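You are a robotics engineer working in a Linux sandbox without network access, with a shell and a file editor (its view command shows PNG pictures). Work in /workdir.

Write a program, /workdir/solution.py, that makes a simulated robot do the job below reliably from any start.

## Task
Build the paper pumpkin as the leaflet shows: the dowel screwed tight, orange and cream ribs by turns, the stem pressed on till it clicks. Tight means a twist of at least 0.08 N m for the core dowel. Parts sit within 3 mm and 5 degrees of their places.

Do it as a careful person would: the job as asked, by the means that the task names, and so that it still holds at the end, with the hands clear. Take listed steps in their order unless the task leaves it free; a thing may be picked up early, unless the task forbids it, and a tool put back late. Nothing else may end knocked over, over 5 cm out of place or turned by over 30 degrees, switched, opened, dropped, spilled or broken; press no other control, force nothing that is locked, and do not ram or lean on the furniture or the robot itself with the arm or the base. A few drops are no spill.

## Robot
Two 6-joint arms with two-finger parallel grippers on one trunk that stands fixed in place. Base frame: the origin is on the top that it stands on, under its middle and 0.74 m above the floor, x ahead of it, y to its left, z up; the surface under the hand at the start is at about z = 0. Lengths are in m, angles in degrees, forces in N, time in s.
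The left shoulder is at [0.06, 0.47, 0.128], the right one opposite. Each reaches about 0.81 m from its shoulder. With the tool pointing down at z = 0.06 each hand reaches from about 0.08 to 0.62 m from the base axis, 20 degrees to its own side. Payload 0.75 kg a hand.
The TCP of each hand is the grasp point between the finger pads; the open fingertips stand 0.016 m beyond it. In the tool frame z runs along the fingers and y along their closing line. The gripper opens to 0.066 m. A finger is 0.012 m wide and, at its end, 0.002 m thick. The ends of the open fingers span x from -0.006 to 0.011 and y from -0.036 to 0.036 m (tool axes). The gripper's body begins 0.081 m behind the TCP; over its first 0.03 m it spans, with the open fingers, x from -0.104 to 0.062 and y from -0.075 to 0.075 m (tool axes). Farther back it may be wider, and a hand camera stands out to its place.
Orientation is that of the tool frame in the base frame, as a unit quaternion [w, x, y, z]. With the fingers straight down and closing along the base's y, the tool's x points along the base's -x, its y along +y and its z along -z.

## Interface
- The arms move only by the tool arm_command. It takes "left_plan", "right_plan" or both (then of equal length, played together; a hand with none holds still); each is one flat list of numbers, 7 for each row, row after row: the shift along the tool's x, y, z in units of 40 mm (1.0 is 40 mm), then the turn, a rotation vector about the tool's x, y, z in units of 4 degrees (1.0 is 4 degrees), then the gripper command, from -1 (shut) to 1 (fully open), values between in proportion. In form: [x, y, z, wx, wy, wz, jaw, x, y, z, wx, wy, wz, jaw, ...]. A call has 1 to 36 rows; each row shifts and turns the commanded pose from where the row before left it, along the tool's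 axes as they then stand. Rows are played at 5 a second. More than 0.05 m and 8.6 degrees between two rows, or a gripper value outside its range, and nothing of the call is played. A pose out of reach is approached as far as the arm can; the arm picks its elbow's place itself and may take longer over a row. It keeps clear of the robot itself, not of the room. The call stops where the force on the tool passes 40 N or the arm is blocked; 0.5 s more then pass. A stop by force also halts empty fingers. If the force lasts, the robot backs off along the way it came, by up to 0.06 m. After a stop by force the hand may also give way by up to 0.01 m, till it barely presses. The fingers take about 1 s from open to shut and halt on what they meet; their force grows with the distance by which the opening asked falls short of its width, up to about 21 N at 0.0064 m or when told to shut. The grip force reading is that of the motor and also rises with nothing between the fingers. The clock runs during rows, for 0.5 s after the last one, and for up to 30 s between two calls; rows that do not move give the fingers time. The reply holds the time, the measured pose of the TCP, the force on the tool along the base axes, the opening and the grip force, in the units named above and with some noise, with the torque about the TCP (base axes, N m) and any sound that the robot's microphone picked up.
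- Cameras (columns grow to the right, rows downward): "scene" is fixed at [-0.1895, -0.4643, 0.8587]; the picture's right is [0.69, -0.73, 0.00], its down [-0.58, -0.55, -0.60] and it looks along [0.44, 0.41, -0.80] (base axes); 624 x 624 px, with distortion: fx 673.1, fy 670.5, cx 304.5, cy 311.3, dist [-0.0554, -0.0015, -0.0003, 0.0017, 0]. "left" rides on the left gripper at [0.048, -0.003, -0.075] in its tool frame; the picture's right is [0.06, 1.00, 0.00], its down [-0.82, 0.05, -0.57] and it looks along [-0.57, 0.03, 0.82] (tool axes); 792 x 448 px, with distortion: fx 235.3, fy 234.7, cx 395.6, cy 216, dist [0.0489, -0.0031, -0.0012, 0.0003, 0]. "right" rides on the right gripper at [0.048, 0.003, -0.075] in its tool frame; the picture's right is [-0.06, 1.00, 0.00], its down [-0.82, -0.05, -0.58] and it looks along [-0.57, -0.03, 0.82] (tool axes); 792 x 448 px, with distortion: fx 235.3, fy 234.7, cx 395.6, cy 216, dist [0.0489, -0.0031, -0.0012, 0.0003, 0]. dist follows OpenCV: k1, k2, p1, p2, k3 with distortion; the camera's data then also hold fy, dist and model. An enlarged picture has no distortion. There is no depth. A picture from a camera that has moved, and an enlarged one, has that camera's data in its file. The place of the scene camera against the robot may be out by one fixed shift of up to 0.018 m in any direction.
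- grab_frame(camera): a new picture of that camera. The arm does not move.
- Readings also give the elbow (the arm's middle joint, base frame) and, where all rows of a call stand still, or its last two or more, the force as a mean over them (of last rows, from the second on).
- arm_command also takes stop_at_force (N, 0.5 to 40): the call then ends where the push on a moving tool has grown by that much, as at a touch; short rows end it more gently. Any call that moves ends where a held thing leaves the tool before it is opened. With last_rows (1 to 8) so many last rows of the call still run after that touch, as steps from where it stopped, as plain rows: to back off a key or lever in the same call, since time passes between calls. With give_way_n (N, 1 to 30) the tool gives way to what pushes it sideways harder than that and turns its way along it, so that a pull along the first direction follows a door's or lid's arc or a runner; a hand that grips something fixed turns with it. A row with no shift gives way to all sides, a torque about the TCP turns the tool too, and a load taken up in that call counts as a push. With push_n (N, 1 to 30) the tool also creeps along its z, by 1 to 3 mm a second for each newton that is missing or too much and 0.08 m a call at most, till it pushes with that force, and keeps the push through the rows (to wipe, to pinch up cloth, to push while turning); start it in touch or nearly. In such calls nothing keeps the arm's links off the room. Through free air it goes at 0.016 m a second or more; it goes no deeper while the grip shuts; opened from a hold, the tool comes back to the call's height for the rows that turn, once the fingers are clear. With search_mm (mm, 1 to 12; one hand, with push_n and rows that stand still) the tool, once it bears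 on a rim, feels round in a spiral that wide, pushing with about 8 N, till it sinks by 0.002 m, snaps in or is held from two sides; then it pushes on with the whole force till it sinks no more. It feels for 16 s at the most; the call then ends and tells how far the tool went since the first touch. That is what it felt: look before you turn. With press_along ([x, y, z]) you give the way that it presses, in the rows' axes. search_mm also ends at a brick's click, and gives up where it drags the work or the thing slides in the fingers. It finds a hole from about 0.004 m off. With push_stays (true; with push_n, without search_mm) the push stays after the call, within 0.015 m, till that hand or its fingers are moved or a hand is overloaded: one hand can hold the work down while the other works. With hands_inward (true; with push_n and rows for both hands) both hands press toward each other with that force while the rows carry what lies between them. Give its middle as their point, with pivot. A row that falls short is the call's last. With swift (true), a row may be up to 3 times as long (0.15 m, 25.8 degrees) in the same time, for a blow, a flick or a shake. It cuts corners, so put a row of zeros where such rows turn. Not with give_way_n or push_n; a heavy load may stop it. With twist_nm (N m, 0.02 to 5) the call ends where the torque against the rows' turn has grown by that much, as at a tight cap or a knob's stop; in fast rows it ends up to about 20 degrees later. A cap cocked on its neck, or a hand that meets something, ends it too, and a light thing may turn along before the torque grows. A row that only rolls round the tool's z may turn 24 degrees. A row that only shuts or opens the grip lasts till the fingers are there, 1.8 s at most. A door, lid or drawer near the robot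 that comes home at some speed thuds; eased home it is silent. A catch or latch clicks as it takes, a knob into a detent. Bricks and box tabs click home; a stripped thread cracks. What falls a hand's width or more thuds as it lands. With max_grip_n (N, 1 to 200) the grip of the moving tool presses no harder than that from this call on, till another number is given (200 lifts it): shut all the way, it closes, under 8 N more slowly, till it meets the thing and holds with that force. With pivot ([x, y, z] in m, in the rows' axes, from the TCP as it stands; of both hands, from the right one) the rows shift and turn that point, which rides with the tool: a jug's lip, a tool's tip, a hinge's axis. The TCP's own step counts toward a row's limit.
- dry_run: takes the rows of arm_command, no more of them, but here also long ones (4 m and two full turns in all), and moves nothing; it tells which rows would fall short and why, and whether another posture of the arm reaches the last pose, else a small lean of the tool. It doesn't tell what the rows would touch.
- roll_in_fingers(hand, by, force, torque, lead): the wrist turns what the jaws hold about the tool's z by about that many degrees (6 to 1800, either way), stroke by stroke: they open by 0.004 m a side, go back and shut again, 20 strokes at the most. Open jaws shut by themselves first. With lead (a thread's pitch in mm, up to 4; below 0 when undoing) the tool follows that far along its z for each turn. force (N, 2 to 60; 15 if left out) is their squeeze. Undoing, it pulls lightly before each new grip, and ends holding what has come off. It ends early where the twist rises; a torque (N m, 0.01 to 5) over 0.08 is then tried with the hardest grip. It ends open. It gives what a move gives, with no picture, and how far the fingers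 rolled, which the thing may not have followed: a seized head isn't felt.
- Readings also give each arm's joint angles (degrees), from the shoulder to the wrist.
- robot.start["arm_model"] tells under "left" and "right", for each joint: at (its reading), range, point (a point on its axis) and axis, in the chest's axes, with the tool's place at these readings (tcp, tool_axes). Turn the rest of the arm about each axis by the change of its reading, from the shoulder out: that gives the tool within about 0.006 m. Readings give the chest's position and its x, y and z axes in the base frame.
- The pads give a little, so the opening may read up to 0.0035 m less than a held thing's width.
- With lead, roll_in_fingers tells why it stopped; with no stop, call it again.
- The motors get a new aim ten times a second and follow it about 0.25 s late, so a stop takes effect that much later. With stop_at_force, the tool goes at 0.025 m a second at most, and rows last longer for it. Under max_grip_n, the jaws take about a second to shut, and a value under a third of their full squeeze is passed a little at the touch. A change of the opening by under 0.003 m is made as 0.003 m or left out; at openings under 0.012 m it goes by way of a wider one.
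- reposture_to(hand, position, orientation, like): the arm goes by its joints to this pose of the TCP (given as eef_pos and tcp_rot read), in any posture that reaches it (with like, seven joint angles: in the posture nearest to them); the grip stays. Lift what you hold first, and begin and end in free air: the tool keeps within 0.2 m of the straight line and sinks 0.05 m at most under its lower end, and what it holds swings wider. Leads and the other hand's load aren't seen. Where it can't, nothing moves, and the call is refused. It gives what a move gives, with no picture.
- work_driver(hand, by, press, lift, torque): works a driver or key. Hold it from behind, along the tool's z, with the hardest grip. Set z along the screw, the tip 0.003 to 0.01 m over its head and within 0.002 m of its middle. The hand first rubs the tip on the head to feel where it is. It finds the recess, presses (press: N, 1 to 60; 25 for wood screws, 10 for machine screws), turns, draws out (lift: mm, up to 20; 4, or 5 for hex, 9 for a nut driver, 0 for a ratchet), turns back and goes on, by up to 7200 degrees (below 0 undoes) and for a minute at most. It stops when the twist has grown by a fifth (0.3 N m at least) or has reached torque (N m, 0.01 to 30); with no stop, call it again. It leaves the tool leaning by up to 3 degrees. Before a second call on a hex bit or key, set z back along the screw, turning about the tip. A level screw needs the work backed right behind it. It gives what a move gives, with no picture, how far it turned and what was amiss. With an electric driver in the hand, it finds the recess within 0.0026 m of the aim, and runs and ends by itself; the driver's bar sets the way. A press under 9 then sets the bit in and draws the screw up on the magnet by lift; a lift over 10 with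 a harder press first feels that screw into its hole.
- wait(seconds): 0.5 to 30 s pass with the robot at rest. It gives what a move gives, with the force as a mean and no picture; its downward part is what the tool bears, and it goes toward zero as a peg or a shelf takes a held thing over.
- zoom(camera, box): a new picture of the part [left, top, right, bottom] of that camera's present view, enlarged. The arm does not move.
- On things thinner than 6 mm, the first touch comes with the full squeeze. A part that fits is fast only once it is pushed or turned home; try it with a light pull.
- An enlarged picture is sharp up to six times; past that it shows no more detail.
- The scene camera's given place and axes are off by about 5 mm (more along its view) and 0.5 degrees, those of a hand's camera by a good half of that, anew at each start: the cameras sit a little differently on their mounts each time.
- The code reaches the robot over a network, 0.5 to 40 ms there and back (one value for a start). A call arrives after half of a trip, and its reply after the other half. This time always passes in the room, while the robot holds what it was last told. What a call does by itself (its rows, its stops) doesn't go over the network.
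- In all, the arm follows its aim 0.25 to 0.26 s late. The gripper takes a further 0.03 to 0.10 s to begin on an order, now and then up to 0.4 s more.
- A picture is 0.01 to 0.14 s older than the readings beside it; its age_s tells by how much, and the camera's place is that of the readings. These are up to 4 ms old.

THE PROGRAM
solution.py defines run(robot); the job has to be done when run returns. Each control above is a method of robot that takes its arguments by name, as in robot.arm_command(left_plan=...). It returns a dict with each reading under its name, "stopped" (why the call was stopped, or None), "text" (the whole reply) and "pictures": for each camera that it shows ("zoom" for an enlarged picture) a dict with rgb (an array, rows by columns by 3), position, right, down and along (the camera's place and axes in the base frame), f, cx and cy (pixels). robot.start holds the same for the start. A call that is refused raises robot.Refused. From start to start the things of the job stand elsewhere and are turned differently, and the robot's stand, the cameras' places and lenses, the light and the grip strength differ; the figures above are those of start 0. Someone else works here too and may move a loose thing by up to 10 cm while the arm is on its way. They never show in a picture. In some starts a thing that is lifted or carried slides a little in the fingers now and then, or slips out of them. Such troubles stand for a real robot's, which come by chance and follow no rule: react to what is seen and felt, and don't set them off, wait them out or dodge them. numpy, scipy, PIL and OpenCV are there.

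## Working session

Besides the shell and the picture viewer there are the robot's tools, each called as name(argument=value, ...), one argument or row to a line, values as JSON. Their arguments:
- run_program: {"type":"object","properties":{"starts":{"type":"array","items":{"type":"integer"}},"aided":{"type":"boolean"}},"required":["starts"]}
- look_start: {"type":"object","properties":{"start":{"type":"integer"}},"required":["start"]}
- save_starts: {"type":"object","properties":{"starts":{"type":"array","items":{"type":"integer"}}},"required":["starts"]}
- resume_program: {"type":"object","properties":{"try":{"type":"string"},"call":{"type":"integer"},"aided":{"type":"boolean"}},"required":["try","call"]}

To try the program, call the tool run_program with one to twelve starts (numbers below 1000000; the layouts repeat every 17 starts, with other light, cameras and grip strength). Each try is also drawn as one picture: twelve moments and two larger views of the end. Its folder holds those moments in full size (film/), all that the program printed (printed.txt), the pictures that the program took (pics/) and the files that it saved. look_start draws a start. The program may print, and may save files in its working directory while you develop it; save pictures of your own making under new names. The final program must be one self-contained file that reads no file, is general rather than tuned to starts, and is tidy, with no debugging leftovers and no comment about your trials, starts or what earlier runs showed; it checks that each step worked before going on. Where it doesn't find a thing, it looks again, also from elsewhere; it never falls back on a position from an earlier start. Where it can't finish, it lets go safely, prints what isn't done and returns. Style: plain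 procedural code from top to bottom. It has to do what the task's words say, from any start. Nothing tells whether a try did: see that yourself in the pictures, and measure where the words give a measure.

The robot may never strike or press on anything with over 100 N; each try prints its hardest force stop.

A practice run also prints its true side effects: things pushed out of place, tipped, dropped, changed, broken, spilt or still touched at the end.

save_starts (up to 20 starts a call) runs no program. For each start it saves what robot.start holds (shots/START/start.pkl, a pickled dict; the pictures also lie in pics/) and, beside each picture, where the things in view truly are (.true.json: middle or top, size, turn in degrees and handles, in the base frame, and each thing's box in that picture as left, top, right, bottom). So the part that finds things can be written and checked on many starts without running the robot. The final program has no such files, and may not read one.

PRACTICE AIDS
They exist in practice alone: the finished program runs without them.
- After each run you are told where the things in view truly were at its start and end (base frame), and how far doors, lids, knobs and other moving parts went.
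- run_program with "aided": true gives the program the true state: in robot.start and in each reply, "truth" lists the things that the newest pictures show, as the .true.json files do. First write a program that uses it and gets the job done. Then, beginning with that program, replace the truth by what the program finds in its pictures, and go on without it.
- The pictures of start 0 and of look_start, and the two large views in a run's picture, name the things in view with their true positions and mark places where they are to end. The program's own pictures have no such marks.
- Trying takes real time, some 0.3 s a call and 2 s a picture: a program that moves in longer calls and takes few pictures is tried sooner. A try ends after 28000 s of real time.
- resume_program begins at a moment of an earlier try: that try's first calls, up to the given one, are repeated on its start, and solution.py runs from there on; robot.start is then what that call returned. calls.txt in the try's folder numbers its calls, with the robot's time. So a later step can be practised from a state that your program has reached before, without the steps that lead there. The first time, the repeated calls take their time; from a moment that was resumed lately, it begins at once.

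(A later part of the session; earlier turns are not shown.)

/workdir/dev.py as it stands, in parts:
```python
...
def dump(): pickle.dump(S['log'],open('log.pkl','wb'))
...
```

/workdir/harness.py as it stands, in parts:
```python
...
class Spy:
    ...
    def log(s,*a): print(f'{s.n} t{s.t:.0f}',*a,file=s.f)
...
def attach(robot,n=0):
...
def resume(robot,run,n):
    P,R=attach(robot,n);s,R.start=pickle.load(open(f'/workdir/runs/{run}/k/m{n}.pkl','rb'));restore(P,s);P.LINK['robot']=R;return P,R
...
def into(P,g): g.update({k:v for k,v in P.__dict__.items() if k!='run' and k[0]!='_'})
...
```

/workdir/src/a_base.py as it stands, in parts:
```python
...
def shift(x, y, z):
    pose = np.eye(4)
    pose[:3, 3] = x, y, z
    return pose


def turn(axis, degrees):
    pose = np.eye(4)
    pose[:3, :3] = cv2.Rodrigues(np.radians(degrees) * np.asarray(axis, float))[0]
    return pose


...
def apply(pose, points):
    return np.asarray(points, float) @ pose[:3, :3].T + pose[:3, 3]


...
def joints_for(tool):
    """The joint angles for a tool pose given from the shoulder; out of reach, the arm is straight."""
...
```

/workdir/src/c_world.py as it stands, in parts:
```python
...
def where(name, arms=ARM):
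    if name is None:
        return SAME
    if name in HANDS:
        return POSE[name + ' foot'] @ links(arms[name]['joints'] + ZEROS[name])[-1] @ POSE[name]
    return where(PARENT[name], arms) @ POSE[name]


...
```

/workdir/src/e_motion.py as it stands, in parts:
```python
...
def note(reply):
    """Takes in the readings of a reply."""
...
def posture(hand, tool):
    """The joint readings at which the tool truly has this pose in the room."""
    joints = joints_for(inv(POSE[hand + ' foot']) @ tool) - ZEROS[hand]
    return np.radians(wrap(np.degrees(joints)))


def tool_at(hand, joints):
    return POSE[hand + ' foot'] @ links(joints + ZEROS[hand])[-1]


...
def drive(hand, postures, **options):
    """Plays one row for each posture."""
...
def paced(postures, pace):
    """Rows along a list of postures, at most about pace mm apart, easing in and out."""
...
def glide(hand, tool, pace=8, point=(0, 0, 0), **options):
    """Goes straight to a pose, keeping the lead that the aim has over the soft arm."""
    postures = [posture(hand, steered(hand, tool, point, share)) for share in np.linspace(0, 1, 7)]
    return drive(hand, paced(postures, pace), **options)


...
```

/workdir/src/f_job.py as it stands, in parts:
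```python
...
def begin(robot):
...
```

```bash
cd /workdir && cat runs/019_start0/log.txt | cut -c1-150 | sed 's/  */ /g'
```

```text
104 t156 dy 0 True [ 0.1 -0.44 18.44 -0.17 -0.14 -0.25] [ 0.63 -1.43 -3.97]
105 t156 down [-0.88 2.22 17.76 0.28 -0.02 0.11] [-0.32 1.25 -7.3 ] [ 0.9 -1.6 4.1]
106 t157 down [-0.6 2.66 14.27 0.39 -0.02 0.15] [-0.04 1.69 -7.8 ] [-0.1 -2.2 5.5]
107 t158 down [-0.85 4.44 14.2 0.86 -0.02 0.05] [ -0.26 3.47 -11.73] [ 0.4 -8.7 14.3]
108 t159 down [-1.2 5.15 14.11 1.2 0.21 0.07] [ -0.6 4.18 -15.64] [ 1.1 -8. 16.1]
109 t160 down [-1.47 7.48 14.26 1.77 0.21 0.2 ] [ -0.83 6.52 -19.79] [ 0.7 -7.5 18.9]
110 t161 down [-1.93 8.4 14.29 2.22 0.45 0.23] [ -1.28 7.45 -23.83] [ 1.2 -6.6 21.3]
111 t162 down [-2.3 9.94 14.34 2.68 0.57 0.25] [ -1.63 8.99 -27.88] [ 0.8 -6.9 24.3]
112 t162 track 112 right plinth 0.92 347 [ 0.14 -0.24 0.14 0.03 -0.04 0.14] 0.0s
112 t162 track 112 right orange rib 1 0.54 305 [-0.87 -0.89 1.03 -0.64 0.82 -0.01] 0.1s
112 t162 seen [-3.28 8.49 14.74 2.1 1.35 0.16]
113 t164 up [-3.23 2. 14.56 0.47 0.94 0.07] [ -1.87 2.15 -11.91] [-2.9 10.3 3.9]
114 t165 up [-2.08 -1.85 19.23 -0.9 0.59 -0.05] [-0.77 -1.71 -0.57] [-2.3 10.6 -2.7]
115 t166 up [-2.05 -2.53 32.93 -1.23 0.46 -0.09] [-0.74 -2.4 1.72] [-1.5 10. -4.4]
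116 t166 track 116 right plinth 0.93 392 [ 0.23 0.22 0.13 0.01 -0.01 -0.05] 0.0s
116 t166 track 116 right orange rib 1 0.86 259 [ 0.9 0.96 -0.93 0.04 -1. 0.68] 0.1s
116 t166 [([238, -7, 16], -73.0, 0)]
127 t177 dy 1.2 False [ 0.84 -0.75 14.86 -0.47 -0.08 -0.21] [-0.22 -5.07 12.6 ]
128 t178 down [ 0.37 1.38 15.29 -0.02 0.03 -0.2 ] [-0.65 -2.94 8.17] [ 1.9 -7.9 0.2]
129 t179 down [ 0.13 2.21 13.1 0.21 0.15 -0.16] [-0.88 -2.11 6.36] [ 2.7 -11.1 1.9]
130 t180 down [-0.2 2.23 10.2 0.32 0.26 -0.13] [-1.21 -2.08 5.26] [ 3.2 -8.8 2.5]
131 t180 down [ 0. 2. 6.7 0.44 0.16 -0.09] [-1.01 -2.32 4.76] [ 3. -10.2 2.7]
132 t181 down [-0.32 2.62 4.81 0.55 0.16 -0.07] [-1.33 -1.69 2.65] [ 2.4 -7.2 1.9]
133 t182 down [-0.58 3.32 2.42 0.77 0.28 0.08] [-1.58 -0.98 1.04] [ 1.2 -6.7 3.3]
134 t183 down [-1.01 3.63 0.93 0.89 0.39 0.1 ] [-2.01 -0.67 -1.47] [ 1.1 -5.5 4.6]
135 t183 track 135 right plinth 0.92 343 [-0.09 -0.92 -0.19 -0.06 -0.02 0.19] 0.1s
135 t183 track 135 right orange rib 1 0.73 272 [ 0.09 -0.67 0.32 -1.2 0. -0.25] 0.1s
135 t183 seen [-0.99 1.8 1.17 -0.26 0.4 -0.29]
136 t185 up [-0.07 -1.5 6.45 -0.97 0.16 -0.25] [-1.09 -4.29 9.18] [-1.6 3.4 -4.9]
137 t186 up [-0.23 -0.75 20.66 -1.19 0.14 -0.41] [-1.24 -3.54 10.97] [-0.6 2. -4.6]
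138 t188 up [ 0.11 -0.87 33.66 -1.41 0.02 -0.55] [-0.91 -3.68 13.97] [ 0.6 0.6 -4.8]
139 t188 track 139 right plinth 0.95 393 [-0.1 0.07 -0.17 -0.06 -0. -0.24] 0.1s
139 t188 track 139 right orange rib 1 0.93 264 [-0.33 0.43 -0.59 0.22 -0.41 0.29] 0.1s
139 t188 [([238, -8, 16], -73.0, 0)]
144 t193 dy -1.2 True [ 0.11 -1.51 17.64 0.23 -0.02 -0.23] [-0.08 -2.28 9.91]
145 t194 down [-0.12 -0.27 17.77 0.58 -0.02 -0.22] [-0.3 -1.04 5.77] [ 1.4 -10.7 2.6]
146 t195 down [ 0.55 -0.06 14.28 0.69 -0.02 -0.07] [ 0.37 -0.83 5.26] [ 2.3 -10.4 2. ]
147 t196 down [ 0.53 0.67 13.21 0.92 -0.13 0.06] [ 0.37 -0.11 2.34] [ 1.4 -8. 3.3]
148 t196 down [0.38 0.3 8.2 0.91 0.11 0.01] [ 0.21 -0.48 3.35] [ 1.8 -8.4 2.6]
149 t197 down [0.13 0.92 6.52 1.13 0.22 0.03] [-0.03 0.15 1.02] [ 1.9 -10.5 5.4]
150 t198 down [-0.12 1.82 6.47 1.59 0.34 0.17] [-0.27 1.06 -2.93] [ 1.7 -7.3 8.1]
151 t199 down [-0.36 2.86 6.42 1.94 0.34 0.18] [-0.5 2.1 -6.87] [ 0.6 -6.5 11. ]
152 t199 track 152 right plinth 0.91 348 [ 0.15 -0.12 -0.11 -0.03 -0.04 -0.01] 0.0s
152 t199 track 152 right orange rib 1 0.86 269 [-1.04 -0.11 -3.23 -0.07 1.19 -0.17] 0.1s
152 t199 seen [-1.7 3. 2.73 1.85 1.46 0.06]
153 t201 up [-1.33 -1.8 8.85 0.83 1.34 -0.02] [-0.38 -2.65 3.66] [-1.6 6.4 -4.3]
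154 t202 up [-1.12 -2.1 20.43 0.5 1.21 -0.27] [-0.18 -2.95 8.09] [-1.3 5.9 -4.4]
155 t203 up [-1.06 -2.42 33.81 0.16 1.19 -0.19] [-0.13 -3.28 10.71] [-1.3 2.5 -4.9]
156 t203 track 156 right plinth 0.94 393 [ 0.35 0.21 -0.11 -0.03 -0.01 -0.67] 0.0s
156 t203 track 156 right orange rib 1 0.84 263 [ 0.12 0.8 -2.41 0.32 -0.38 0.35] 0.0s
156 t203 [([238, -7, 16], -74.0, 0)]
160 t208 dy 2.2 True [-0.06 2.08 15.66 0.19 -0.03 -0.16] [-1.2 1.04 -4.6 ]
161 t208 down [-0.74 3.51 14.69 0.53 0.08 -0.02] [-1.84 2.48 -7.63] [ 1.2 -4.4 8.8]
162 t209 down [-0.6 5.24 14.73 0.87 0.08 0.11] [ -1.66 4.21 -11.67] [ 1.5 -8.1 13.7]
163 t210 down [-0.74 5.82 14.67 1.32 0.2 0.14] [ -1.78 4.79 -15.61] [ 1.7 -7.8 16.7]
164 t211 down [-1.24 7.78 14.83 1.78 0.32 0.15] [ -2.23 6.77 -19.77] [ 1. -7.2 19.7]
165 t212 down [-1.51 9.07 14.81 2.35 0.43 0.18] [ -2.46 8.07 -23.75] [ 0.9 -6.5 22.9]
166 t213 down [-2.21 10.74 14.99 2.81 0.67 0.09] [ -3.12 9.75 -27.93] [ 1.7 -7.1 26.1]
167 t214 down [-2.76 13.85 14.83 3.5 0.79 0.12] [ -3.59 12.87 -31.77] [ 1.3 -7.7 27.6]
168 t214 track 168 right plinth 0.94 349 [ 0.2 -0.63 -0.2 -0.05 -0.04 0.09] 0.0s
168 t214 track 168 right orange rib 1 0.46 318 [-0.76 -0.37 -0. -0.03 0.67 -0.01] 0.0s
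168 t214 seen [-3.57 13.05 14.38 3.48 1.43 0.08]
169 t216 up [-3.13 4.42 14.04 1.56 1.16 0.11] [ -3.56 4.14 -15.43] [-1.8 9.7 6.7]
170 t217 up [-1.56 -1.18 16.88 -0.05 0.81 0.12] [-2.13 -1.5 -2.26] [-2.8 11.7 -3.6]
171 t218 up [-1.4 -1.23 30.57 -0.27 0.68 -0.04] [-1.97 -1.55 0.04] [-2.6 10.1 -3. ]
172 t218 track 172 right plinth 0.94 386 [ 0.69 -0.05 -0.16 -0.04 -0.03 -0.12] 0.1s
172 t218 track 172 right orange rib 1 0.81 267 [ 1.4 0.55 -0.69 0.23 -1.22 0.02] 0.1s
172 t218 [([238, -7, 16], -73.0, 0)]
181 t227 dy -2.2 True [-0.19 -1.85 17.89 -0.1 -0.07 -0.25] [-0.3 0.61 0.66]
182 t228 down [ 0.02 -2.45 15.48 -0.22 -0.07 -0.23] [-0.11 0.01 -0.93] [ 0.2 -6.1 2.4]
183 t229 down [-0.44 -1.66 14.09 0. 0.05 0.02] [-0.55 0.8 -3.54] [ 0.8 -8.3 8.4]
184 t230 down [-0.6 0.15 14.33 0.47 0.05 -0.08] [-0.65 2.62 -7.78] [ 1.6 -8.9 12.9]
185 t230 down [-0.74 0.63 14.27 0.92 0.17 -0.05] [ -0.78 3.1 -11.72] [ 1. -8.1 13.1]
186 t231 down [-1.28 3.07 14.24 1.49 0.4 0.08] [ -1.25 5.55 -15.69] [ 1.2 -6.7 17. ]
187 t232 down [-1.57 4.96 14.11 2.06 0.52 0.11] [ -1.5 7.45 -19.57] [ 2.2 -6.9 19.3]
188 t233 down [-2.38 7.17 14.31 2.64 0.64 0.01] [ -2.25 9.68 -23.76] [ 0.8 -4.7 21.9]
189 t233 track 189 right plinth 0.91 349 [-0.42 -0.25 -0.04 -0.01 -0.02 0.17] 0.0s
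189 t233 track 189 right orange rib 1 0.58 303 [ 0.37 -1.53 1.36 -1.33 0.28 -0.96] 0.1s
189 t233 seen [-2.36 4.35 15.27 1.38 0.95 -1.05]
190 t235 up [-0.7 -5.02 7.74 -0.88 0.23 -0.95] [-0.74 -0.47 -0.43] [-1.8 9.8 -4.3]
191 t236 up [-1.11 -6.31 19.02 -1.44 0.21 -1.08] [-1.18 -1.75 4.3 ] [-1.9 5.7 -2.3]
192 t237 up [-0.74 -7.11 31.71 -1.78 0.08 -0.99] [-0.82 -2.57 7.6 ] [-1.5 5. -4.6]
193 t237 track 193 right plinth 0.71 392 [-1.2 2.04 0.64 0.1 0.08 -1.94] 0.0s
193 t237 track 193 right orange rib 1 0.83 260 [ 0.78 1.23 -1.81 0.81 -0.95 0.82] 0.0s
193 t237 [([237, -5, 16], -75.0, 0)]
```

```bash
cd /workdir
cat > solution.py <<'E'
import sys;sys.path.insert(0,'/workdir')
from harness import *
def run(robot):
    P,R=resume(robot,'018_start0',97);into(P,globals())
    h='left';q0=posture(h,shift(0,0,10)@where(h));d=np.radians([.4,.9,.7,.35,.5,.25])*[1,1,-1,1,-1,1];rng=np.random.default_rng(1);out={}
    pt=[0,0,100]
    def env(a,b,n,rep=1): return np.repeat(np.linspace(a,b,n)*(-1)**np.arange(n),rep)
    for name,e in dict(none=[],f8=env(2,.6,8),f16=env(1.8,.6,16),g16=env(3,1,16),s8=env(1.6,.6,8,2)).items():
        L=[];C=[]
        for t in range(9):
            q=q0+rng.normal(0,np.radians(.4),6)
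            drive(h,[q+d*x for x in e]+[q,q]);L.append(np.degrees(q-ARM[h]['joints']));C.append(apply(where(h),pt)-apply(tool_at(h,q),pt))
        log(name,'mean',np.mean(L,0),'sd',np.std(L,0),'cart',np.mean(C,0),np.std(C,0));out[name]=L
    q=q0.copy()
    for s in (1,-1):
        for i in range(12):
            q=q+s*d*.35;drive(h,[q]);log(s,np.degrees(q-ARM[h]['joints']))
    pickle.dump(out,open('d.pkl','wb'))
E
```

```text
(no output)
```

resume_program(
  try="018_start0",
  call=97,
)

```text
start 0: the program ran to its end; ended at 309 s after 69 calls; force stops 0; side effects: rib orange0 is still touched; picture: runs/020_start0/film.png
truly, at the start (base frame, m): pumpkin plinth middle [0.384, -0.026, 0.016], turned -70.0 degrees; orange pumpkin rib middle [0.274, 0.162, 0.062], turned -89.0 degrees; cream pumpkin rib middle [0.317, -0.248, 0.062], turned -90.0 degrees; orange pumpkin rib middle [0.317, 0.163, 0.062], turned -89.0 degrees; cream pumpkin rib middle [0.36, -0.248, 0.062], turned -90.0 degrees; orange pumpkin rib middle [0.36, 0.164, 0.062], turned -89.0 degrees; cream pumpkin rib middle [0.403, -0.248, 0.062], turned -90.0 degrees; orange pumpkin rib middle [0.403, 0.165, 0.062], turned -89.0 degrees; cream pumpkin rib middle [0.446, -0.248, 0.062], turned -90.0 degrees; orange pumpkin rib middle [0.446, 0.166, 0.062], turned -89.0 degrees; cream pumpkin rib middle [0.489, -0.249, 0.062], turned -90.0 degrees; pumpkin crown middle [0.229, 0.055, 0.004], turned -142.0 degrees; pumpkin leaf middle [0.216, -0.343, 0.002], turned -9.0 degrees; pumpkin leaf middle [0.402, -0.353, 0.022], turned -90.0 degrees; core dowel middle [0.402, 0.277, 0.07], turned 91.0 degrees; pumpkin stem middle [0.495, -0.436, 0.01], turned 177.0 degrees
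truly, at the end (base frame, m): pumpkin plinth middle [0.238, -0.007, 0.016], turned -73.0 degrees; orange pumpkin rib middle [0.187, -0.001, 0.102], turned 180.0 degrees; cream pumpkin rib middle [0.317, -0.248, 0.062], turned -90.0 degrees; orange pumpkin rib middle [0.317, 0.164, 0.062], turned -89.0 degrees; cream pumpkin rib middle [0.36, -0.248, 0.062], turned -90.0 degrees; orange pumpkin rib middle [0.36, 0.165, 0.062], turned -89.0 degrees; cream pumpkin rib middle [0.403, -0.248, 0.062], turned -90.0 degrees; orange pumpkin rib middle [0.402, 0.165, 0.062], turned -89.0 degrees; cream pumpkin rib middle [0.446, -0.248, 0.062], turned -90.0 degrees; orange pumpkin rib middle [0.445, 0.166, 0.062], turned -89.0 degrees; cream pumpkin rib middle [0.489, -0.249, 0.062], turned -90.0 degrees; pumpkin crown middle [0.208, 0.073, 0.004], turned 177.0 degrees; pumpkin leaf middle [0.216, -0.343, 0.002], turned -9.0 degrees; pumpkin leaf middle [0.402, -0.353, 0.022], turned -90.0 degrees; core dowel middle [0.402, 0.278, 0.07], turned 91.0 degrees; pumpkin stem middle [0.495, -0.436, 0.01], turned 177.0 degrees
```

```bash
cd /workdir && cat runs/020_start0/log.txt | cut -c1-190 | sed 's/  */ /g'
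```

```text
106 t157 none mean [ 0.22 -0.1 -0.64 -0.53 0.4 0.22] sd [0.21 0.4 0.29 0.17 0.22 0.13] cart [ 0.45 1.52 -4.16] [1.47 1.39 2.94]
115 t180 f8 mean [ 0.26 -0.17 -0.58 -0.52 0.28 0.32] sd [0.07 0.22 0.22 0.07 0.12 0.14] cart [-0.04 1.82 -4.43] [0.65 0.8 1.47]
124 t217 f16 mean [ 0.3 -0.24 -0.54 -0.56 0.11 0.33] sd [0.09 0.22 0.21 0.09 0.12 0.14] cart [-0.27 2.46 -4.83] [0.77 0.69 2.07]
133 t254 g16 mean [ 0.34 -0.05 -0.79 -0.5 0.08 0.32] sd [0.08 0.12 0.25 0.06 0.16 0.1 ] cart [-1.23 3.5 -4.42] [0.72 0.98 1.05]
142 t291 s8 mean [ 0.32 0.13 -1.03 -0.4 0.25 0.39] sd [0.08 0.19 0.27 0.11 0.18 0.18] cart [-1.62 3.61 -4.21] [0.51 0.77 1.45]
143 t292 1 [ 0.34 0.91 -0.98 -0.51 -0.04 0.41]
144 t293 1 [ 0.37 0.88 -0.84 -0.39 -0.25 0.27]
145 t293 1 [ 0.42 1. -0.98 -0.43 -0.05 0.41]
146 t294 1 [ 0.4 1.08 -1.04 -0.36 0.09 0.35]
147 t295 1 [ 0.33 0.88 -0.96 -0.26 0.01 0.25]
148 t296 1 [ 0.42 1.2 -1.25 -0.35 0.41 0.32]
149 t296 1 [ 0.39 1.13 -1.37 -0.17 0.25 0.37]
150 t297 1 [ 0.39 1.41 -1.63 -0.18 0.55 0.23]
151 t298 1 [ 0.24 1.29 -1.57 -0. 0.28 0.14]
152 t298 1 [ 0.39 1.16 -1.36 -0.57 0.16 0.27]
153 t299 1 [ 0.41 1.16 -1.27 -0.41 0.1 0.24]
154 t300 1 [ 0.36 1.03 -0.95 -0.4 -0.14 0.13]
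155 t301 -1 [ 0.2 0.65 -0.64 -0.49 0.14 0.03]
156 t302 -1 [ 0.12 0.34 -0.85 -0.49 0.36 0.03]
157 t302 -1 [ 0.21 -0.09 -0.92 -0.66 0.36 0.07]
158 t303 -1 [ 0.16 -0.38 -0.72 -0.79 0.55 0.07]
159 t304 -1 [ 0.3 -0.58 -1.17 -0.79 0.88 0.3 ]
160 t304 -1 [ 0.11 -0.73 -1.07 -0.5 0.8 0.12]
161 t305 -1 [ 0.01 -0.86 -0.9 -0.62 0.86 0.06]
162 t306 -1 [ 0.15 -0.99 -0.71 -0.42 0.32 0.2 ]
163 t307 -1 [ 0.12 -1.16 -0.59 -0.54 0.47 0.11]
164 t307 -1 [ 0.12 -1.17 -0.48 -0.6 0.67 0.26]
165 t308 -1 [ 0.17 -1.07 -0.52 -0.72 0.71 0.35]
166 t309 -1 [ 0.09 -1.21 -0.47 -0.55 0.23 0.29]
```

```bash
cd /workdir && cat > solution.py <<'E'
import sys;sys.path.insert(0,'/workdir')
from harness import *
def run(robot):
    P,R=resume(robot,'018_start0',97);into(P,globals())
    h='left';glide(h,shift(0,0,15)@where(h))
    def go(rows):
        r=R.arm_command(left_plan=[float(v) for row in rows for v in list(row)+[-1]]);note(r);return r
    def show(tag,r): log(tag,np.array(r['left_eef_pos'])*1e3,r['left_joint angles'],r.get('left_mean force'),r['left_ft_torque'])
    z=[0]*6
    r=go([z]*3);log([k for k in r if 'left' in k]);show('0',r)
    for s in(1,-1):
        show('tiny',go([[.004*s,0,0,0,0,0]]*33+[z]*3))
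    for s in(1,-1):
        show('tinyrot',go([[0,0,0,0,0,.004*s]]*33+[z]*3))
    for i in range(6): show('same',go([[.11,.13,0,0,0,0]]*3+[z]+[[-.11,-.13,0,0,0,0]]*3+[z]*3))
    for i in range(6): show('same slow',go([[.12,.12,0,0,0,0]]*2+[z]+[[-.03,-.03,0,0,0,0]]*8+[z]*3))
    for i in range(6): show('peck',go([[0,0,-.2,0,0,0]]*3+[z]+[[0,0,.2,0,0,0]]*3+[z]*3))
    rng=np.random.default_rng(0)
    for i in range(6):
        a=rng.normal(0,.1,(12,6))*[1,1,1,0,0,0];a-=a.mean(0);show('rand+peck',go(list(a)+[[0,0,-.2,0,0,0]]*3+[z]+[[0,0,.2,0,0,0]]*3+[z]*3))
    for i in range(8): show('step+peck',go([[0,.01,0,0,0,0]]+[[0,0,-.2,0,0,0]]*3+[z]+[[0,0,.2,0,0,0]]*3+[z]*3))
E
```

```text
(no output)
```

resume_program(
  try="018_start0",
  call=97,
)

```text
start 0: the program ran to its end; ended at 283 s after 38 calls; force stops 0; side effects: rib orange0 is still touched; picture: runs/021_start0/film.png
truly, at the start (base frame, m): pumpkin plinth middle [0.384, -0.026, 0.016], turned -70.0 degrees; orange pumpkin rib middle [0.274, 0.162, 0.062], turned -89.0 degrees; cream pumpkin rib middle [0.317, -0.248, 0.062], turned -90.0 degrees; orange pumpkin rib middle [0.317, 0.163, 0.062], turned -89.0 degrees; cream pumpkin rib middle [0.36, -0.248, 0.062], turned -90.0 degrees; orange pumpkin rib middle [0.36, 0.164, 0.062], turned -89.0 degrees; cream pumpkin rib middle [0.403, -0.248, 0.062], turned -90.0 degrees; orange pumpkin rib middle [0.403, 0.165, 0.062], turned -89.0 degrees; cream pumpkin rib middle [0.446, -0.248, 0.062], turned -90.0 degrees; orange pumpkin rib middle [0.446, 0.166, 0.062], turned -89.0 degrees; cream pumpkin rib middle [0.489, -0.249, 0.062], turned -90.0 degrees; pumpkin crown middle [0.229, 0.055, 0.004], turned -142.0 degrees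; pumpkin leaf middle [0.216, -0.343, 0.002], turned -9.0 degrees; pumpkin leaf middle [0.402, -0.353, 0.022], turned -90.0 degrees; core dowel middle [0.402, 0.277, 0.07], turned 91.0 degrees; pumpkin stem middle [0.495, -0.436, 0.01], turned 177.0 degrees
truly, at the end (base frame, m): pumpkin plinth middle [0.238, -0.007, 0.016], turned -73.0 degrees; orange pumpkin rib middle [0.185, -0.009, 0.116], turned 179.0 degrees; cream pumpkin rib middle [0.317, -0.248, 0.062], turned -90.0 degrees; orange pumpkin rib middle [0.317, 0.164, 0.062], turned -89.0 degrees; cream pumpkin rib middle [0.36, -0.248, 0.062], turned -90.0 degrees; orange pumpkin rib middle [0.36, 0.165, 0.062], turned -89.0 degrees; cream pumpkin rib middle [0.403, -0.248, 0.062], turned -90.0 degrees; orange pumpkin rib middle [0.402, 0.165, 0.062], turned -89.0 degrees; cream pumpkin rib middle [0.446, -0.248, 0.062], turned -90.0 degrees; orange pumpkin rib middle [0.445, 0.166, 0.062], turned -89.0 degrees; cream pumpkin rib middle [0.489, -0.249, 0.062], turned -90.0 degrees; pumpkin crown middle [0.208, 0.073, 0.004], turned 177.0 degrees; pumpkin leaf middle [0.216, -0.343, 0.002], turned -9.0 degrees; pumpkin leaf middle [0.402, -0.353, 0.022], turned -90.0 degrees; core dowel middle [0.402, 0.278, 0.07], turned 91.0 degrees; pumpkin stem middle [0.495, -0.436, 0.01], turned 177.0 degrees
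```

```bash
cd /workdir && cat runs/021_start0/log.txt | cut -c1-290 | sed 's/  */ /g'
```

```text
99 t151 ['left_eef_pos', 'left_tcp_rot', 'left_ft_force', 'left_mean force', 'left_ft_torque', 'left_gripper_width', 'left_grip_force', 'left_joint angles', 'left_elbow', "left joints allow a turn about the tool's z of"]
99 t151 0 [191.2 -9.7 165.5] [76.6, 28.3, 0.0, 61.6, -4.8, 89.3, -107.0] [-2.73, 12.02, -4.16] [-0.17, -0.03, 0.03]
100 t159 tiny [195.7 -11.5 166.3] [76.2, 28.8, 0.0, 60.5, -4.8, 89.7, -107.8] [-3.4, 12.71, -4.28] [-0.2, 0.0, 0.0]
101 t166 tiny [192.7 -11.6 163.5] [76.5, 28.9, 0.0, 60.9, -4.8, 89.6, -107.5] [2.08, -5.43, 3.28] [0.19, 0.06, -0.05]
102 t174 tinyrot [191.6 -11.2 162.3] [76.6, 28.9, 0.0, 61.2, -4.8, 89.5, -107.6] [-0.47, 2.16, -0.82] [-0.12, 0.04, 0.01]
103 t182 tinyrot [191.2 -11.2 162.5] [76.7, 29.0, 0.0, 61.1, -4.9, 89.7, -107.1] [-0.82, 5.16, -2.17] [-0.17, 0.03, -0.01]
104 t184 same [192.3 -12. 149.3] [76.6, 30.5, 0.0, 61.0, -4.9, 89.6, -107.1] [3.72, -14.57, 2.14] [0.21, -0.01, -0.03]
105 t187 same [192.7 -11.6 150.7] [76.5, 30.4, 0.0, 60.9, -4.9, 89.8, -107.1] [3.86, -15.3, 2.65] [0.21, 0.04, -0.03]
106 t190 same [193.2 -11.8 151.2] [76.5, 30.5, 0.0, 60.7, -4.9, 89.9, -107.2] [3.91, -15.11, 2.56] [0.17, 0.07, -0.01]
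107 t192 same [192.1 -12.6 150.7] [76.6, 30.6, 0.0, 60.6, -4.9, 90.0, -107.0] [4.03, -15.08, 2.65] [0.23, 0.05, -0.02]
108 t195 same [191.4 -11.8 150.5] [76.7, 30.4, 0.0, 61.1, -4.9, 89.7, -107.0] [4.07, -14.98, 2.26] [0.21, 0.03, 0.04]
109 t197 same [193.5 -12.2 150.4] [76.5, 30.6, 0.0, 60.6, -4.9, 89.9, -107.2] [4.24, -15.14, 2.76] [0.25, 0.07, -0.03]
110 t200 same slow [192.8 -11.6 150.3] [76.5, 30.4, 0.0, 61.0, -4.9, 89.7, -107.1] [4.09, -14.89, 2.43] [0.18, 0.06, -0.01]
111 t204 same slow [192.7 -12. 151.4] [76.5, 30.6, 0.0, 60.5, -4.9, 90.1, -107.2] [3.86, -15.32, 2.65] [0.2, 0.05, 0.04]
112 t207 same slow [193.1 -13.1 150.9] [76.5, 30.8, 0.0, 60.2, -4.9, 90.1, -107.2] [4.08, -15.29, 2.52] [0.24, 0.04, -0.01]
113 t210 same slow [193.1 -11.9 151.2] [76.5, 30.5, 0.0, 60.7, -4.9, 89.9, -107.2] [4.03, -15.09, 2.65] [0.23, 0.09, -0.01]
114 t214 same slow [192.3 -12.2 150.6] [76.6, 30.5, 0.0, 60.7, -4.9, 89.8, -107.1] [4.23, -15.05, 2.39] [0.2, 0.04, 0.01]
115 t217 same slow [192.5 -11.9 150.2] [76.6, 30.5, 0.0, 60.9, -4.9, 89.7, -107.1] [3.78, -14.9, 2.16] [0.22, 0.06, -0.03]
116 t220 peck [191.1 -12.7 153.1] [76.7, 30.4, 0.0, 60.5, -4.9, 90.0, -107.1] [3.24, -13.86, 2.59] [0.2, 0.06, 0.02]
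117 t222 peck [190.6 -12.2 151.7] [76.8, 30.3, 0.0, 60.9, -4.9, 89.8, -107.1] [3.06, -14.42, 2.41] [0.21, 0.03, 0.04]
118 t225 peck [190.8 -12.6 152.9] [76.8, 30.3, 0.0, 60.8, -4.9, 89.8, -107.1] [2.85, -12.89, 2.42] [0.21, 0.11, 0.04]
119 t227 peck [190.6 -12.5 154.5] [76.8, 30.2, 0.0, 60.5, -4.9, 90.0, -107.1] [3.06, -13.15, 2.81] [0.19, 0.05, 0.04]
120 t230 peck [190.1 -12.4 153.6] [76.8, 30.1, 0.0, 60.8, -4.9, 89.8, -107.1] [2.61, -13.57, 2.84] [0.16, 0.06, 0.0]
121 t232 peck [190.5 -12.9 156. ] [76.8, 30.1, 0.0, 60.5, -4.9, 90.0, -107.0] [2.51, -11.54, 2.95] [0.2, 0.03, 0.01]
122 t237 rand+peck [190.3 -11.5 161.5] [76.8, 29.2, 0.0, 60.9, -4.9, 89.8, -106.9] [1.16, -7.81, 3.31] [0.22, 0.07, 0.01]
123 t242 rand+peck [190.4 -11.2 160.1] [76.8, 29.3, 0.0, 60.9, -4.9, 89.9, -107.1] [2.03, -8.94, 2.83] [0.2, 0.07, 0.01]
124 t247 rand+peck [189.8 -11.1 168. ] [76.8, 28.5, 0.0, 60.8, -4.9, 89.9, -107.1] [0.98, -3.79, 3.6] [0.21, 0.04, -0.02]
125 t252 rand+peck [190.6 -12. 159.8] [76.8, 29.5, 0.0, 60.7, -4.9, 89.9, -107.0] [2.18, -9.43, 3.03] [0.22, 0.03, -0.02]
126 t257 rand+peck [190.4 -11.7 163.9] [76.8, 29.0, 0.0, 60.7, -4.9, 90.0, -107.0] [1.27, -6.63, 3.15] [0.22, 0.02, 0.01]
127 t262 rand+peck [191.1 -12.2 155.6] [76.7, 30.0, 0.0, 60.6, -4.9, 90.0, -107.1] [2.42, -12.31, 2.71] [0.19, 0.01, -0.05]
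128 t264 step+peck [190.8 -12. 154.5] [76.8, 30.0, 0.0, 60.9, -4.9, 89.7, -107.1] [2.39, -12.53, 2.79] [0.21, 0.02, 0.0]
129 t267 step+peck [190.9 -12.3 155.4] [76.8, 29.9, 0.0, 60.8, -4.9, 89.8, -107.1] [2.65, -11.28, 2.9] [0.19, 0.03, 0.0]
130 t270 step+peck [190.5 -13.4 158.5] [76.8, 29.9, 0.0, 60.3, -4.9, 90.1, -107.0] [1.63, -9.39, 3.26] [0.23, 0.02, 0.02]
131 t273 step+peck [190.6 -13.4 158.6] [76.8, 29.9, 0.0, 60.3, -4.9, 90.0, -107.0] [1.8, -9.32, 3.02] [0.2, 0.05, 0.0]
132 t275 step+peck [189.9 -13.4 158.7] [76.9, 29.8, 0.0, 60.3, -4.9, 90.1, -107.0] [1.9, -9.35, 3.42] [0.18, 0.04, -0.02]
133 t278 step+peck [190.2 -13.5 160.5] [76.9, 29.8, 0.0, 60.0, -4.9, 90.3, -107.0] [1.92, -8.49, 3.21] [0.18, 0.06, -0.03]
134 t281 step+peck [190.3 -14.4 162. ] [76.9, 29.8, 0.0, 59.7, -4.9, 90.3, -107.0] [1.53, -7.05, 3.55] [0.19, 0.02, -0.01]
135 t283 step+peck [190. -14.1 161.3] [76.9, 29.8, 0.0, 59.9, -4.9, 90.2, -107.0] [1.62, -7.55, 3.16] [0.23, 0.06, -0.01]
```

```bash
cd /workdir
cat > solution.py <<'E'
import sys;sys.path.insert(0,'/workdir')
from harness import *
def run(robot):
    P,R=attach(robot);into(P,globals());begin(R)
    for h in ('right','left'):
        for r in (500,360,220):
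            q=posture(h,shift(60+r*.6,HANDS[h]*(470-r*.8),170)@turn(Y,180))
            drive(h,paced([joints_for(ARM[h]['aim']),q],40));d=np.radians([2,-3,2,2,2,2]);L=[]
            for s in(1,-1,1,-1):
                drive(h,[q-s*d*k for k in(.5,1,1.3,1.3,1,.75,.5,.25,0)]);L.append(np.degrees(q-ARM[h]['joints']))
            L=np.array(L);log(h,r,'play',(L[::2]-L[1::2]).mean(0)/2*np.sign(d),'mid',L.mean(0))
E
```

```text
(no output)
```

run_program(
  starts=[1,22,43],
)

```text
start 1: the program crashed; ended at 7 s after 4 calls; force stops 0; side effects: none; picture: runs/022_start1/film.png
truly, at the start (base frame, m): pumpkin plinth middle [0.309, -0.056, 0.016], turned -103.0 degrees; orange pumpkin rib middle [0.237, 0.142, 0.062], turned -88.0 degrees; cream pumpkin rib middle [0.221, -0.268, 0.062], turned -81.0 degrees; orange pumpkin rib middle [0.28, 0.144, 0.062], turned -88.0 degrees; cream pumpkin rib middle [0.264, -0.261, 0.062], turned -81.0 degrees; orange pumpkin rib middle [0.323, 0.145, 0.062], turned -88.0 degrees; cream pumpkin rib middle [0.306, -0.254, 0.062], turned -81.0 degrees; orange pumpkin rib middle [0.366, 0.146, 0.062], turned -88.0 degrees; cream pumpkin rib middle [0.349, -0.248, 0.062], turned -81.0 degrees; orange pumpkin rib middle [0.409, 0.148, 0.062], turned -88.0 degrees; cream pumpkin rib middle [0.391, -0.241, 0.062], turned -81.0 degrees; pumpkin crown middle [0.24, 0.311, 0.018], turned -3.0 degrees; pumpkin leaf middle [0.245, -0.444, 0.014], turned -83.0 degrees; pumpkin leaf middle [0.322, -0.358, 0.022], turned -81.0 degrees; core dowel middle [0.364, 0.259, 0.07], turned 92.0 degrees; pumpkin stem middle [0.482, -0.39, 0.017], turned 81.0 degrees
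truly, at the end (base frame, m): pumpkin plinth middle [0.309, -0.056, 0.016], turned -103.0 degrees; orange pumpkin rib middle [0.237, 0.142, 0.062], turned -88.0 degrees; cream pumpkin rib middle [0.221, -0.268, 0.062], turned -81.0 degrees; orange pumpkin rib middle [0.28, 0.144, 0.062], turned -88.0 degrees; cream pumpkin rib middle [0.264, -0.261, 0.062], turned -81.0 degrees; orange pumpkin rib middle [0.323, 0.145, 0.062], turned -88.0 degrees; cream pumpkin rib middle [0.306, -0.254, 0.062], turned -81.0 degrees; orange pumpkin rib middle [0.366, 0.146, 0.062], turned -88.0 degrees; cream pumpkin rib middle [0.349, -0.248, 0.062], turned -81.0 degrees; orange pumpkin rib middle [0.409, 0.148, 0.062], turned -88.0 degrees; cream pumpkin rib middle [0.391, -0.241, 0.062], turned -81.0 degrees; pumpkin crown middle [0.24, 0.311, 0.018], turned -3.0 degrees; pumpkin leaf middle [0.245, -0.444, 0.014], turned -83.0 degrees; pumpkin leaf middle [0.322, -0.358, 0.022], turned -81.0 degrees; core dowel middle [0.364, 0.259, 0.07], turned 92.0 degrees; pumpkin stem middle [0.482, -0.39, 0.017], turned 81.0 degrees
Traceback (most recent call last):
  File "solution.py", line 10, in run
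    drive(h,[q-s*d*k for k in(.5,1,1.3,1.3,1,.75,.5,.25,0)]);L.append(np.degrees(q-ARM[h]['joints']))
    ~~~~~^^^^^^^^^^^^^^^^^^^^^^^^^^^^^^^^^^^^^^^^^^^^^^^^^^^
  File "prog.py", line 606, in drive
    raise Trouble(f'the {hand} arm fell short')
P.Trouble: the right arm fell short

start 22: the program crashed; ended at 3 s after 2 calls; force stops 0; side effects: none; picture: runs/022_start22/film.png
truly, at the start (base frame, m): pumpkin plinth middle [0.31, -0.032, 0.016], turned -74.0 degrees; orange pumpkin rib middle [0.242, 0.146, 0.062], turned -91.0 degrees; cream pumpkin rib middle [0.252, -0.26, 0.062], turned -88.0 degrees; orange pumpkin rib middle [0.285, 0.145, 0.062], turned -91.0 degrees; cream pumpkin rib middle [0.295, -0.258, 0.062], turned -88.0 degrees; orange pumpkin rib middle [0.328, 0.144, 0.062], turned -91.0 degrees; cream pumpkin rib middle [0.338, -0.257, 0.062], turned -88.0 degrees; orange pumpkin rib middle [0.371, 0.143, 0.062], turned -91.0 degrees; cream pumpkin rib middle [0.381, -0.255, 0.062], turned -88.0 degrees; orange pumpkin rib middle [0.414, 0.142, 0.062], turned -91.0 degrees; cream pumpkin rib middle [0.424, -0.254, 0.062], turned -88.0 degrees; pumpkin crown middle [0.176, 0.243, 0.004], turned 33.0 degrees; pumpkin leaf middle [0.193, -0.327, 0.002], turned 125.0 degrees; pumpkin leaf middle [0.342, -0.362, 0.022], turned -88.0 degrees; core dowel middle [0.375, 0.255, 0.07], turned 89.0 degrees; pumpkin stem middle [0.45, -0.36, 0.035], turned -10.0 degrees
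truly, at the end (base frame, m): pumpkin plinth middle [0.31, -0.032, 0.016], turned -74.0 degrees; orange pumpkin rib middle [0.242, 0.146, 0.062], turned -91.0 degrees; cream pumpkin rib middle [0.252, -0.26, 0.062], turned -88.0 degrees; orange pumpkin rib middle [0.285, 0.145, 0.062], turned -91.0 degrees; cream pumpkin rib middle [0.295, -0.258, 0.062], turned -88.0 degrees; orange pumpkin rib middle [0.328, 0.144, 0.062], turned -91.0 degrees; cream pumpkin rib middle [0.338, -0.257, 0.062], turned -88.0 degrees; orange pumpkin rib middle [0.371, 0.143, 0.062], turned -91.0 degrees; cream pumpkin rib middle [0.381, -0.255, 0.062], turned -88.0 degrees; orange pumpkin rib middle [0.414, 0.142, 0.062], turned -91.0 degrees; cream pumpkin rib middle [0.424, -0.254, 0.062], turned -88.0 degrees; pumpkin crown middle [0.176, 0.243, 0.004], turned 33.0 degrees; pumpkin leaf middle [0.193, -0.327, 0.002], turned 125.0 degrees; pumpkin leaf middle [0.342, -0.362, 0.022], turned -88.0 degrees; core dowel middle [0.375, 0.255, 0.07], turned 89.0 degrees; pumpkin stem middle [0.45, -0.36, 0.035], turned -10.0 degrees
Traceback (most recent call last):
  File "solution.py", line 8, in run
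    drive(h,paced([joints_for(ARM[h]['aim']),q],40));d=np.radians([2,-3,2,2,2,2]);L=[]
    ~~~~~^^^^^^^^^^^^^^^^^^^^^^^^^^^^^^^^^^^^^^^^^^^
  File "prog.py", line 606, in drive
    raise Trouble(f'the {hand} arm fell short')
P.Trouble: the right arm fell short

start 43: the program crashed; ended at 6 s after 4 calls; force stops 0; side effects: none; picture: runs/022_start43/film.png
truly, at the start (base frame, m): pumpkin plinth middle [0.343, -0.044, 0.016], turned -88.0 degrees; orange pumpkin rib middle [0.287, 0.158, 0.062], turned -90.0 degrees; cream pumpkin rib middle [0.26, -0.259, 0.062], turned -84.0 degrees; orange pumpkin rib middle [0.33, 0.158, 0.062], turned -90.0 degrees; cream pumpkin rib middle [0.302, -0.255, 0.062], turned -84.0 degrees; orange pumpkin rib middle [0.373, 0.158, 0.062], turned -90.0 degrees; cream pumpkin rib middle [0.345, -0.25, 0.062], turned -84.0 degrees; orange pumpkin rib middle [0.416, 0.158, 0.062], turned -90.0 degrees; cream pumpkin rib middle [0.388, -0.245, 0.062], turned -84.0 degrees; orange pumpkin rib middle [0.459, 0.158, 0.062], turned -90.0 degrees; cream pumpkin rib middle [0.431, -0.241, 0.062], turned -84.0 degrees; pumpkin crown middle [0.449, 0.065, 0.004], turned 97.0 degrees; pumpkin leaf middle [0.244, -0.448, 0.011], turned -132.0 degrees; pumpkin leaf middle [0.356, -0.354, 0.022], turned -84.0 degrees; core dowel middle [0.418, 0.27, 0.07], turned 90.0 degrees; pumpkin stem middle [0.49, -0.407, 0.01], turned -114.0 degrees
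truly, at the end (base frame, m): pumpkin plinth middle [0.343, -0.044, 0.016], turned -88.0 degrees; orange pumpkin rib middle [0.287, 0.158, 0.062], turned -90.0 degrees; cream pumpkin rib middle [0.26, -0.259, 0.062], turned -84.0 degrees; orange pumpkin rib middle [0.33, 0.158, 0.062], turned -90.0 degrees; cream pumpkin rib middle [0.302, -0.255, 0.062], turned -84.0 degrees; orange pumpkin rib middle [0.373, 0.158, 0.062], turned -90.0 degrees; cream pumpkin rib middle [0.345, -0.25, 0.062], turned -84.0 degrees; orange pumpkin rib middle [0.416, 0.158, 0.062], turned -90.0 degrees; cream pumpkin rib middle [0.388, -0.245, 0.062], turned -84.0 degrees; orange pumpkin rib middle [0.459, 0.158, 0.062], turned -90.0 degrees; cream pumpkin rib middle [0.431, -0.241, 0.062], turned -84.0 degrees; pumpkin crown middle [0.449, 0.065, 0.004], turned 97.0 degrees; pumpkin leaf middle [0.244, -0.448, 0.011], turned -132.0 degrees; pumpkin leaf middle [0.356, -0.354, 0.022], turned -84.0 degrees; core dowel middle [0.418, 0.27, 0.07], turned 90.0 degrees; pumpkin stem middle [0.49, -0.407, 0.01], turned -114.0 degrees
Traceback (most recent call last):
  File "solution.py", line 10, in run
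    drive(h,[q-s*d*k for k in(.5,1,1.3,1.3,1,.75,.5,.25,0)]);L.append(np.degrees(q-ARM[h]['joints']))
    ~~~~~^^^^^^^^^^^^^^^^^^^^^^^^^^^^^^^^^^^^^^^^^^^^^^^^^^^
  File "prog.py", line 606, in drive
    raise Trouble(f'the {hand} arm fell short')
P.Trouble: the right arm fell short
```

```bash
cd /workdir && cat runs/022_start*/log.txt | cut -c1-290 | sed 's/  */ /g'
```

```text
2 t5 TEXT arm_command the right wrist leant on something, up to 9 N
3 t6 TEXT arm_command right hand out of reach, approached as far as the arm can: row 2 (row 2: the arm would meet the other arm; short by 0.01 m and 1.0 degrees) / the right wrist leant on something, up to 8 N
4 t7 TEXT reposture_to the right wrist leant on something, up to 8 N
1 t2 TEXT arm_command right hand out of reach, approached as far as the arm can: row 8 (row 8: the arm would meet the other arm; short by 0.003 m and 0.0 degrees)
2 t2 REFUSED reposture_to it found no way there; nothing moved
3 t6 TEXT arm_command right hand out of reach, approached as far as the arm can: row 3 (row 3: the arm would meet the other arm; short by 0.009 m and 1.0 degrees)
```

```bash
cd /workdir && sed -i "s/for h in ('right','left')/for h in ('left','right')/; s/r\*.8),170)/r*.8),185)/" solution.py
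```

```text
(no output)
```

run_program(
  starts=[1,22],
  aided=true,
)

```text
start 1: the program ran to its end; ended at 67 s after 30 calls; force stops 0; side effects: none; picture: runs/023_start1/film.png
truly, at the start (base frame, m): pumpkin plinth middle [0.309, -0.056, 0.016], turned -103.0 degrees; orange pumpkin rib middle [0.237, 0.142, 0.062], turned -88.0 degrees; cream pumpkin rib middle [0.221, -0.268, 0.062], turned -81.0 degrees; orange pumpkin rib middle [0.28, 0.144, 0.062], turned -88.0 degrees; cream pumpkin rib middle [0.264, -0.261, 0.062], turned -81.0 degrees; orange pumpkin rib middle [0.323, 0.145, 0.062], turned -88.0 degrees; cream pumpkin rib middle [0.306, -0.254, 0.062], turned -81.0 degrees; orange pumpkin rib middle [0.366, 0.146, 0.062], turned -88.0 degrees; cream pumpkin rib middle [0.349, -0.248, 0.062], turned -81.0 degrees; orange pumpkin rib middle [0.409, 0.148, 0.062], turned -88.0 degrees; cream pumpkin rib middle [0.391, -0.241, 0.062], turned -81.0 degrees; pumpkin crown middle [0.24, 0.311, 0.018], turned -3.0 degrees; pumpkin leaf middle [0.245, -0.444, 0.014], turned -83.0 degrees; pumpkin leaf middle [0.322, -0.358, 0.022], turned -81.0 degrees; core dowel middle [0.364, 0.259, 0.07], turned 92.0 degrees; pumpkin stem middle [0.482, -0.39, 0.017], turned 81.0 degrees
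truly, at the end (base frame, m): pumpkin plinth middle [0.309, -0.056, 0.016], turned -103.0 degrees; orange pumpkin rib middle [0.237, 0.142, 0.062], turned -88.0 degrees; cream pumpkin rib middle [0.221, -0.268, 0.062], turned -81.0 degrees; orange pumpkin rib middle [0.28, 0.144, 0.062], turned -88.0 degrees; cream pumpkin rib middle [0.264, -0.261, 0.062], turned -81.0 degrees; orange pumpkin rib middle [0.323, 0.145, 0.062], turned -88.0 degrees; cream pumpkin rib middle [0.306, -0.254, 0.062], turned -81.0 degrees; orange pumpkin rib middle [0.366, 0.146, 0.062], turned -88.0 degrees; cream pumpkin rib middle [0.349, -0.248, 0.062], turned -81.0 degrees; orange pumpkin rib middle [0.409, 0.148, 0.062], turned -88.0 degrees; cream pumpkin rib middle [0.391, -0.241, 0.062], turned -81.0 degrees; pumpkin crown middle [0.24, 0.311, 0.018], turned -3.0 degrees; pumpkin leaf middle [0.245, -0.444, 0.014], turned -83.0 degrees; pumpkin leaf middle [0.322, -0.358, 0.022], turned -81.0 degrees; core dowel middle [0.364, 0.259, 0.07], turned 92.0 degrees; pumpkin stem middle [0.482, -0.39, 0.017], turned 81.0 degrees

start 22: the program ran to its end; ended at 65 s after 30 calls; force stops 0; side effects: none; picture: runs/023_start22/film.png
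truly, at the start (base frame, m): pumpkin plinth middle [0.31, -0.032, 0.016], turned -74.0 degrees; orange pumpkin rib middle [0.242, 0.146, 0.062], turned -91.0 degrees; cream pumpkin rib middle [0.252, -0.26, 0.062], turned -88.0 degrees; orange pumpkin rib middle [0.285, 0.145, 0.062], turned -91.0 degrees; cream pumpkin rib middle [0.295, -0.258, 0.062], turned -88.0 degrees; orange pumpkin rib middle [0.328, 0.144, 0.062], turned -91.0 degrees; cream pumpkin rib middle [0.338, -0.257, 0.062], turned -88.0 degrees; orange pumpkin rib middle [0.371, 0.143, 0.062], turned -91.0 degrees; cream pumpkin rib middle [0.381, -0.255, 0.062], turned -88.0 degrees; orange pumpkin rib middle [0.414, 0.142, 0.062], turned -91.0 degrees; cream pumpkin rib middle [0.424, -0.254, 0.062], turned -88.0 degrees; pumpkin crown middle [0.176, 0.243, 0.004], turned 33.0 degrees; pumpkin leaf middle [0.193, -0.327, 0.002], turned 125.0 degrees; pumpkin leaf middle [0.342, -0.362, 0.022], turned -88.0 degrees; core dowel middle [0.375, 0.255, 0.07], turned 89.0 degrees; pumpkin stem middle [0.45, -0.36, 0.035], turned -10.0 degrees
truly, at the end (base frame, m): pumpkin plinth middle [0.31, -0.032, 0.016], turned -74.0 degrees; orange pumpkin rib middle [0.242, 0.146, 0.062], turned -91.0 degrees; cream pumpkin rib middle [0.252, -0.26, 0.062], turned -88.0 degrees; orange pumpkin rib middle [0.285, 0.145, 0.062], turned -91.0 degrees; cream pumpkin rib middle [0.295, -0.258, 0.062], turned -88.0 degrees; orange pumpkin rib middle [0.328, 0.144, 0.062], turned -91.0 degrees; cream pumpkin rib middle [0.338, -0.257, 0.062], turned -88.0 degrees; orange pumpkin rib middle [0.371, 0.143, 0.062], turned -91.0 degrees; cream pumpkin rib middle [0.381, -0.255, 0.062], turned -88.0 degrees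; orange pumpkin rib middle [0.414, 0.142, 0.062], turned -91.0 degrees; cream pumpkin rib middle [0.424, -0.254, 0.062], turned -88.0 degrees; pumpkin crown middle [0.176, 0.243, 0.004], turned 33.0 degrees; pumpkin leaf middle [0.193, -0.327, 0.002], turned 125.0 degrees; pumpkin leaf middle [0.342, -0.362, 0.022], turned -88.0 degrees; core dowel middle [0.375, 0.255, 0.07], turned 89.0 degrees; pumpkin stem middle [0.45, -0.36, 0.035], turned -10.0 degrees
```

```bash
cd /workdir && cat runs/023_start*/log.txt | cut -c1-290 | sed 's/  */ /g'
```

```text
5 t11 left 500 play [0.17 1.27 0.54 0.24 0.33 0.1 ] mid [-0.18 -0.35 -0.01 0.36 0.02 -0.12]
10 t22 left 360 play [0.21 1. 0.5 0.07 0.31 0.23] mid [-0.14 0.22 -0.34 0.27 0.28 -0.15]
15 t33 left 220 play [0.21 0.73 0.56 0.14 0.36 0.25] mid [-0.25 0.75 -0.64 0.23 0.58 -0.34]
20 t45 right 500 play [0.13 1.12 0.3 0.21 0.4 0.17] mid [-0.09 -1.33 0.59 0.51 -0.45 0.04]
25 t56 right 360 play [0.03 0.96 0.39 0.34 0.36 0.2 ] mid [-0.16 -0.48 -0.08 0.54 -0.01 -0.24]
30 t67 right 220 play [0.15 0.7 0.49 0.15 0.2 0.16] mid [-0.16 -0.31 -0.07 0.4 0.14 -0.18]
5 t11 left 500 play [0.15 1.21 0.46 0.2 0.2 0.14] mid [-0.06 -0.06 -0.52 0.1 0.18 -0.14]
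10 t22 left 360 play [0.12 0.99 0.55 0.2 0.18 0.15] mid [ 0. 0.29 -0.4 0.06 0.24 -0.01]
15 t32 left 220 play [0.04 0.7 0.56 0.24 0.17 0.1 ] mid [-0.1 0.68 -0.45 0.14 0.24 -0.09]
20 t44 right 500 play [0.17 1.05 0.32 0.21 0.31 0.13] mid [-0.02 -1. 0.26 0.13 -0.24 -0.18]
25 t54 right 360 play [0.17 0.95 0.57 0.24 0.2 0.1 ] mid [-0.09 -0.51 -0.01 0.23 -0.03 -0.27]
30 t65 right 220 play [0.11 0.55 0.43 0.25 0.31 0.07] mid [-0.16 0.16 -0.35 0.17 0.39 -0.25]
```

```bash
cd /workdir && cat > solution.py <<'E'
import sys;sys.path.insert(0,'/workdir')
from harness import *
def run(robot):
    P,R=resume(robot,'018_start0',97);into(P,globals())
    h='left';glide(h,shift(0,0,45)@where(h));np.set_printoptions(precision=1,linewidth=999)
    def go(rows,**k):
        r=R.arm_command(left_plan=[float(v) for row in rows for v in list(row)+[-1]],**k);return np.array(r['left_eef_pos'])*1e3
    z=[0]*6
    def show(tag,a):
        a=np.array(a);t=np.arange(len(a));a=a-np.polyval(np.polyfit(t,a,1),t[:,None]);log(tag,'sd',a.std(0).round(2).tolist(),'ac',[round(float(np.mean(a[k:,0]*a[:-k,0])/a[:,0].var()),2) for k in(1,2,3)],a[:,0])
    show('wait',[np.array(R.wait(seconds=.5)['left_eef_pos'])*1e3 for i in range(14)][2:])
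    show('zero',[go([z]) for i in range(20)])
    show('ramp',[go([[.03,0,0,0,0,0]]) for i in range(34)][4:])
    show('ramp3',[go([[-.075,0,0,0,0,0]]) for i in range(28)][2:])
    show('rampstop',[go([[.03,0,0,0,0,0]],stop_at_force=30) for i in range(28)][4:])
E
```

```text
(no output)
```

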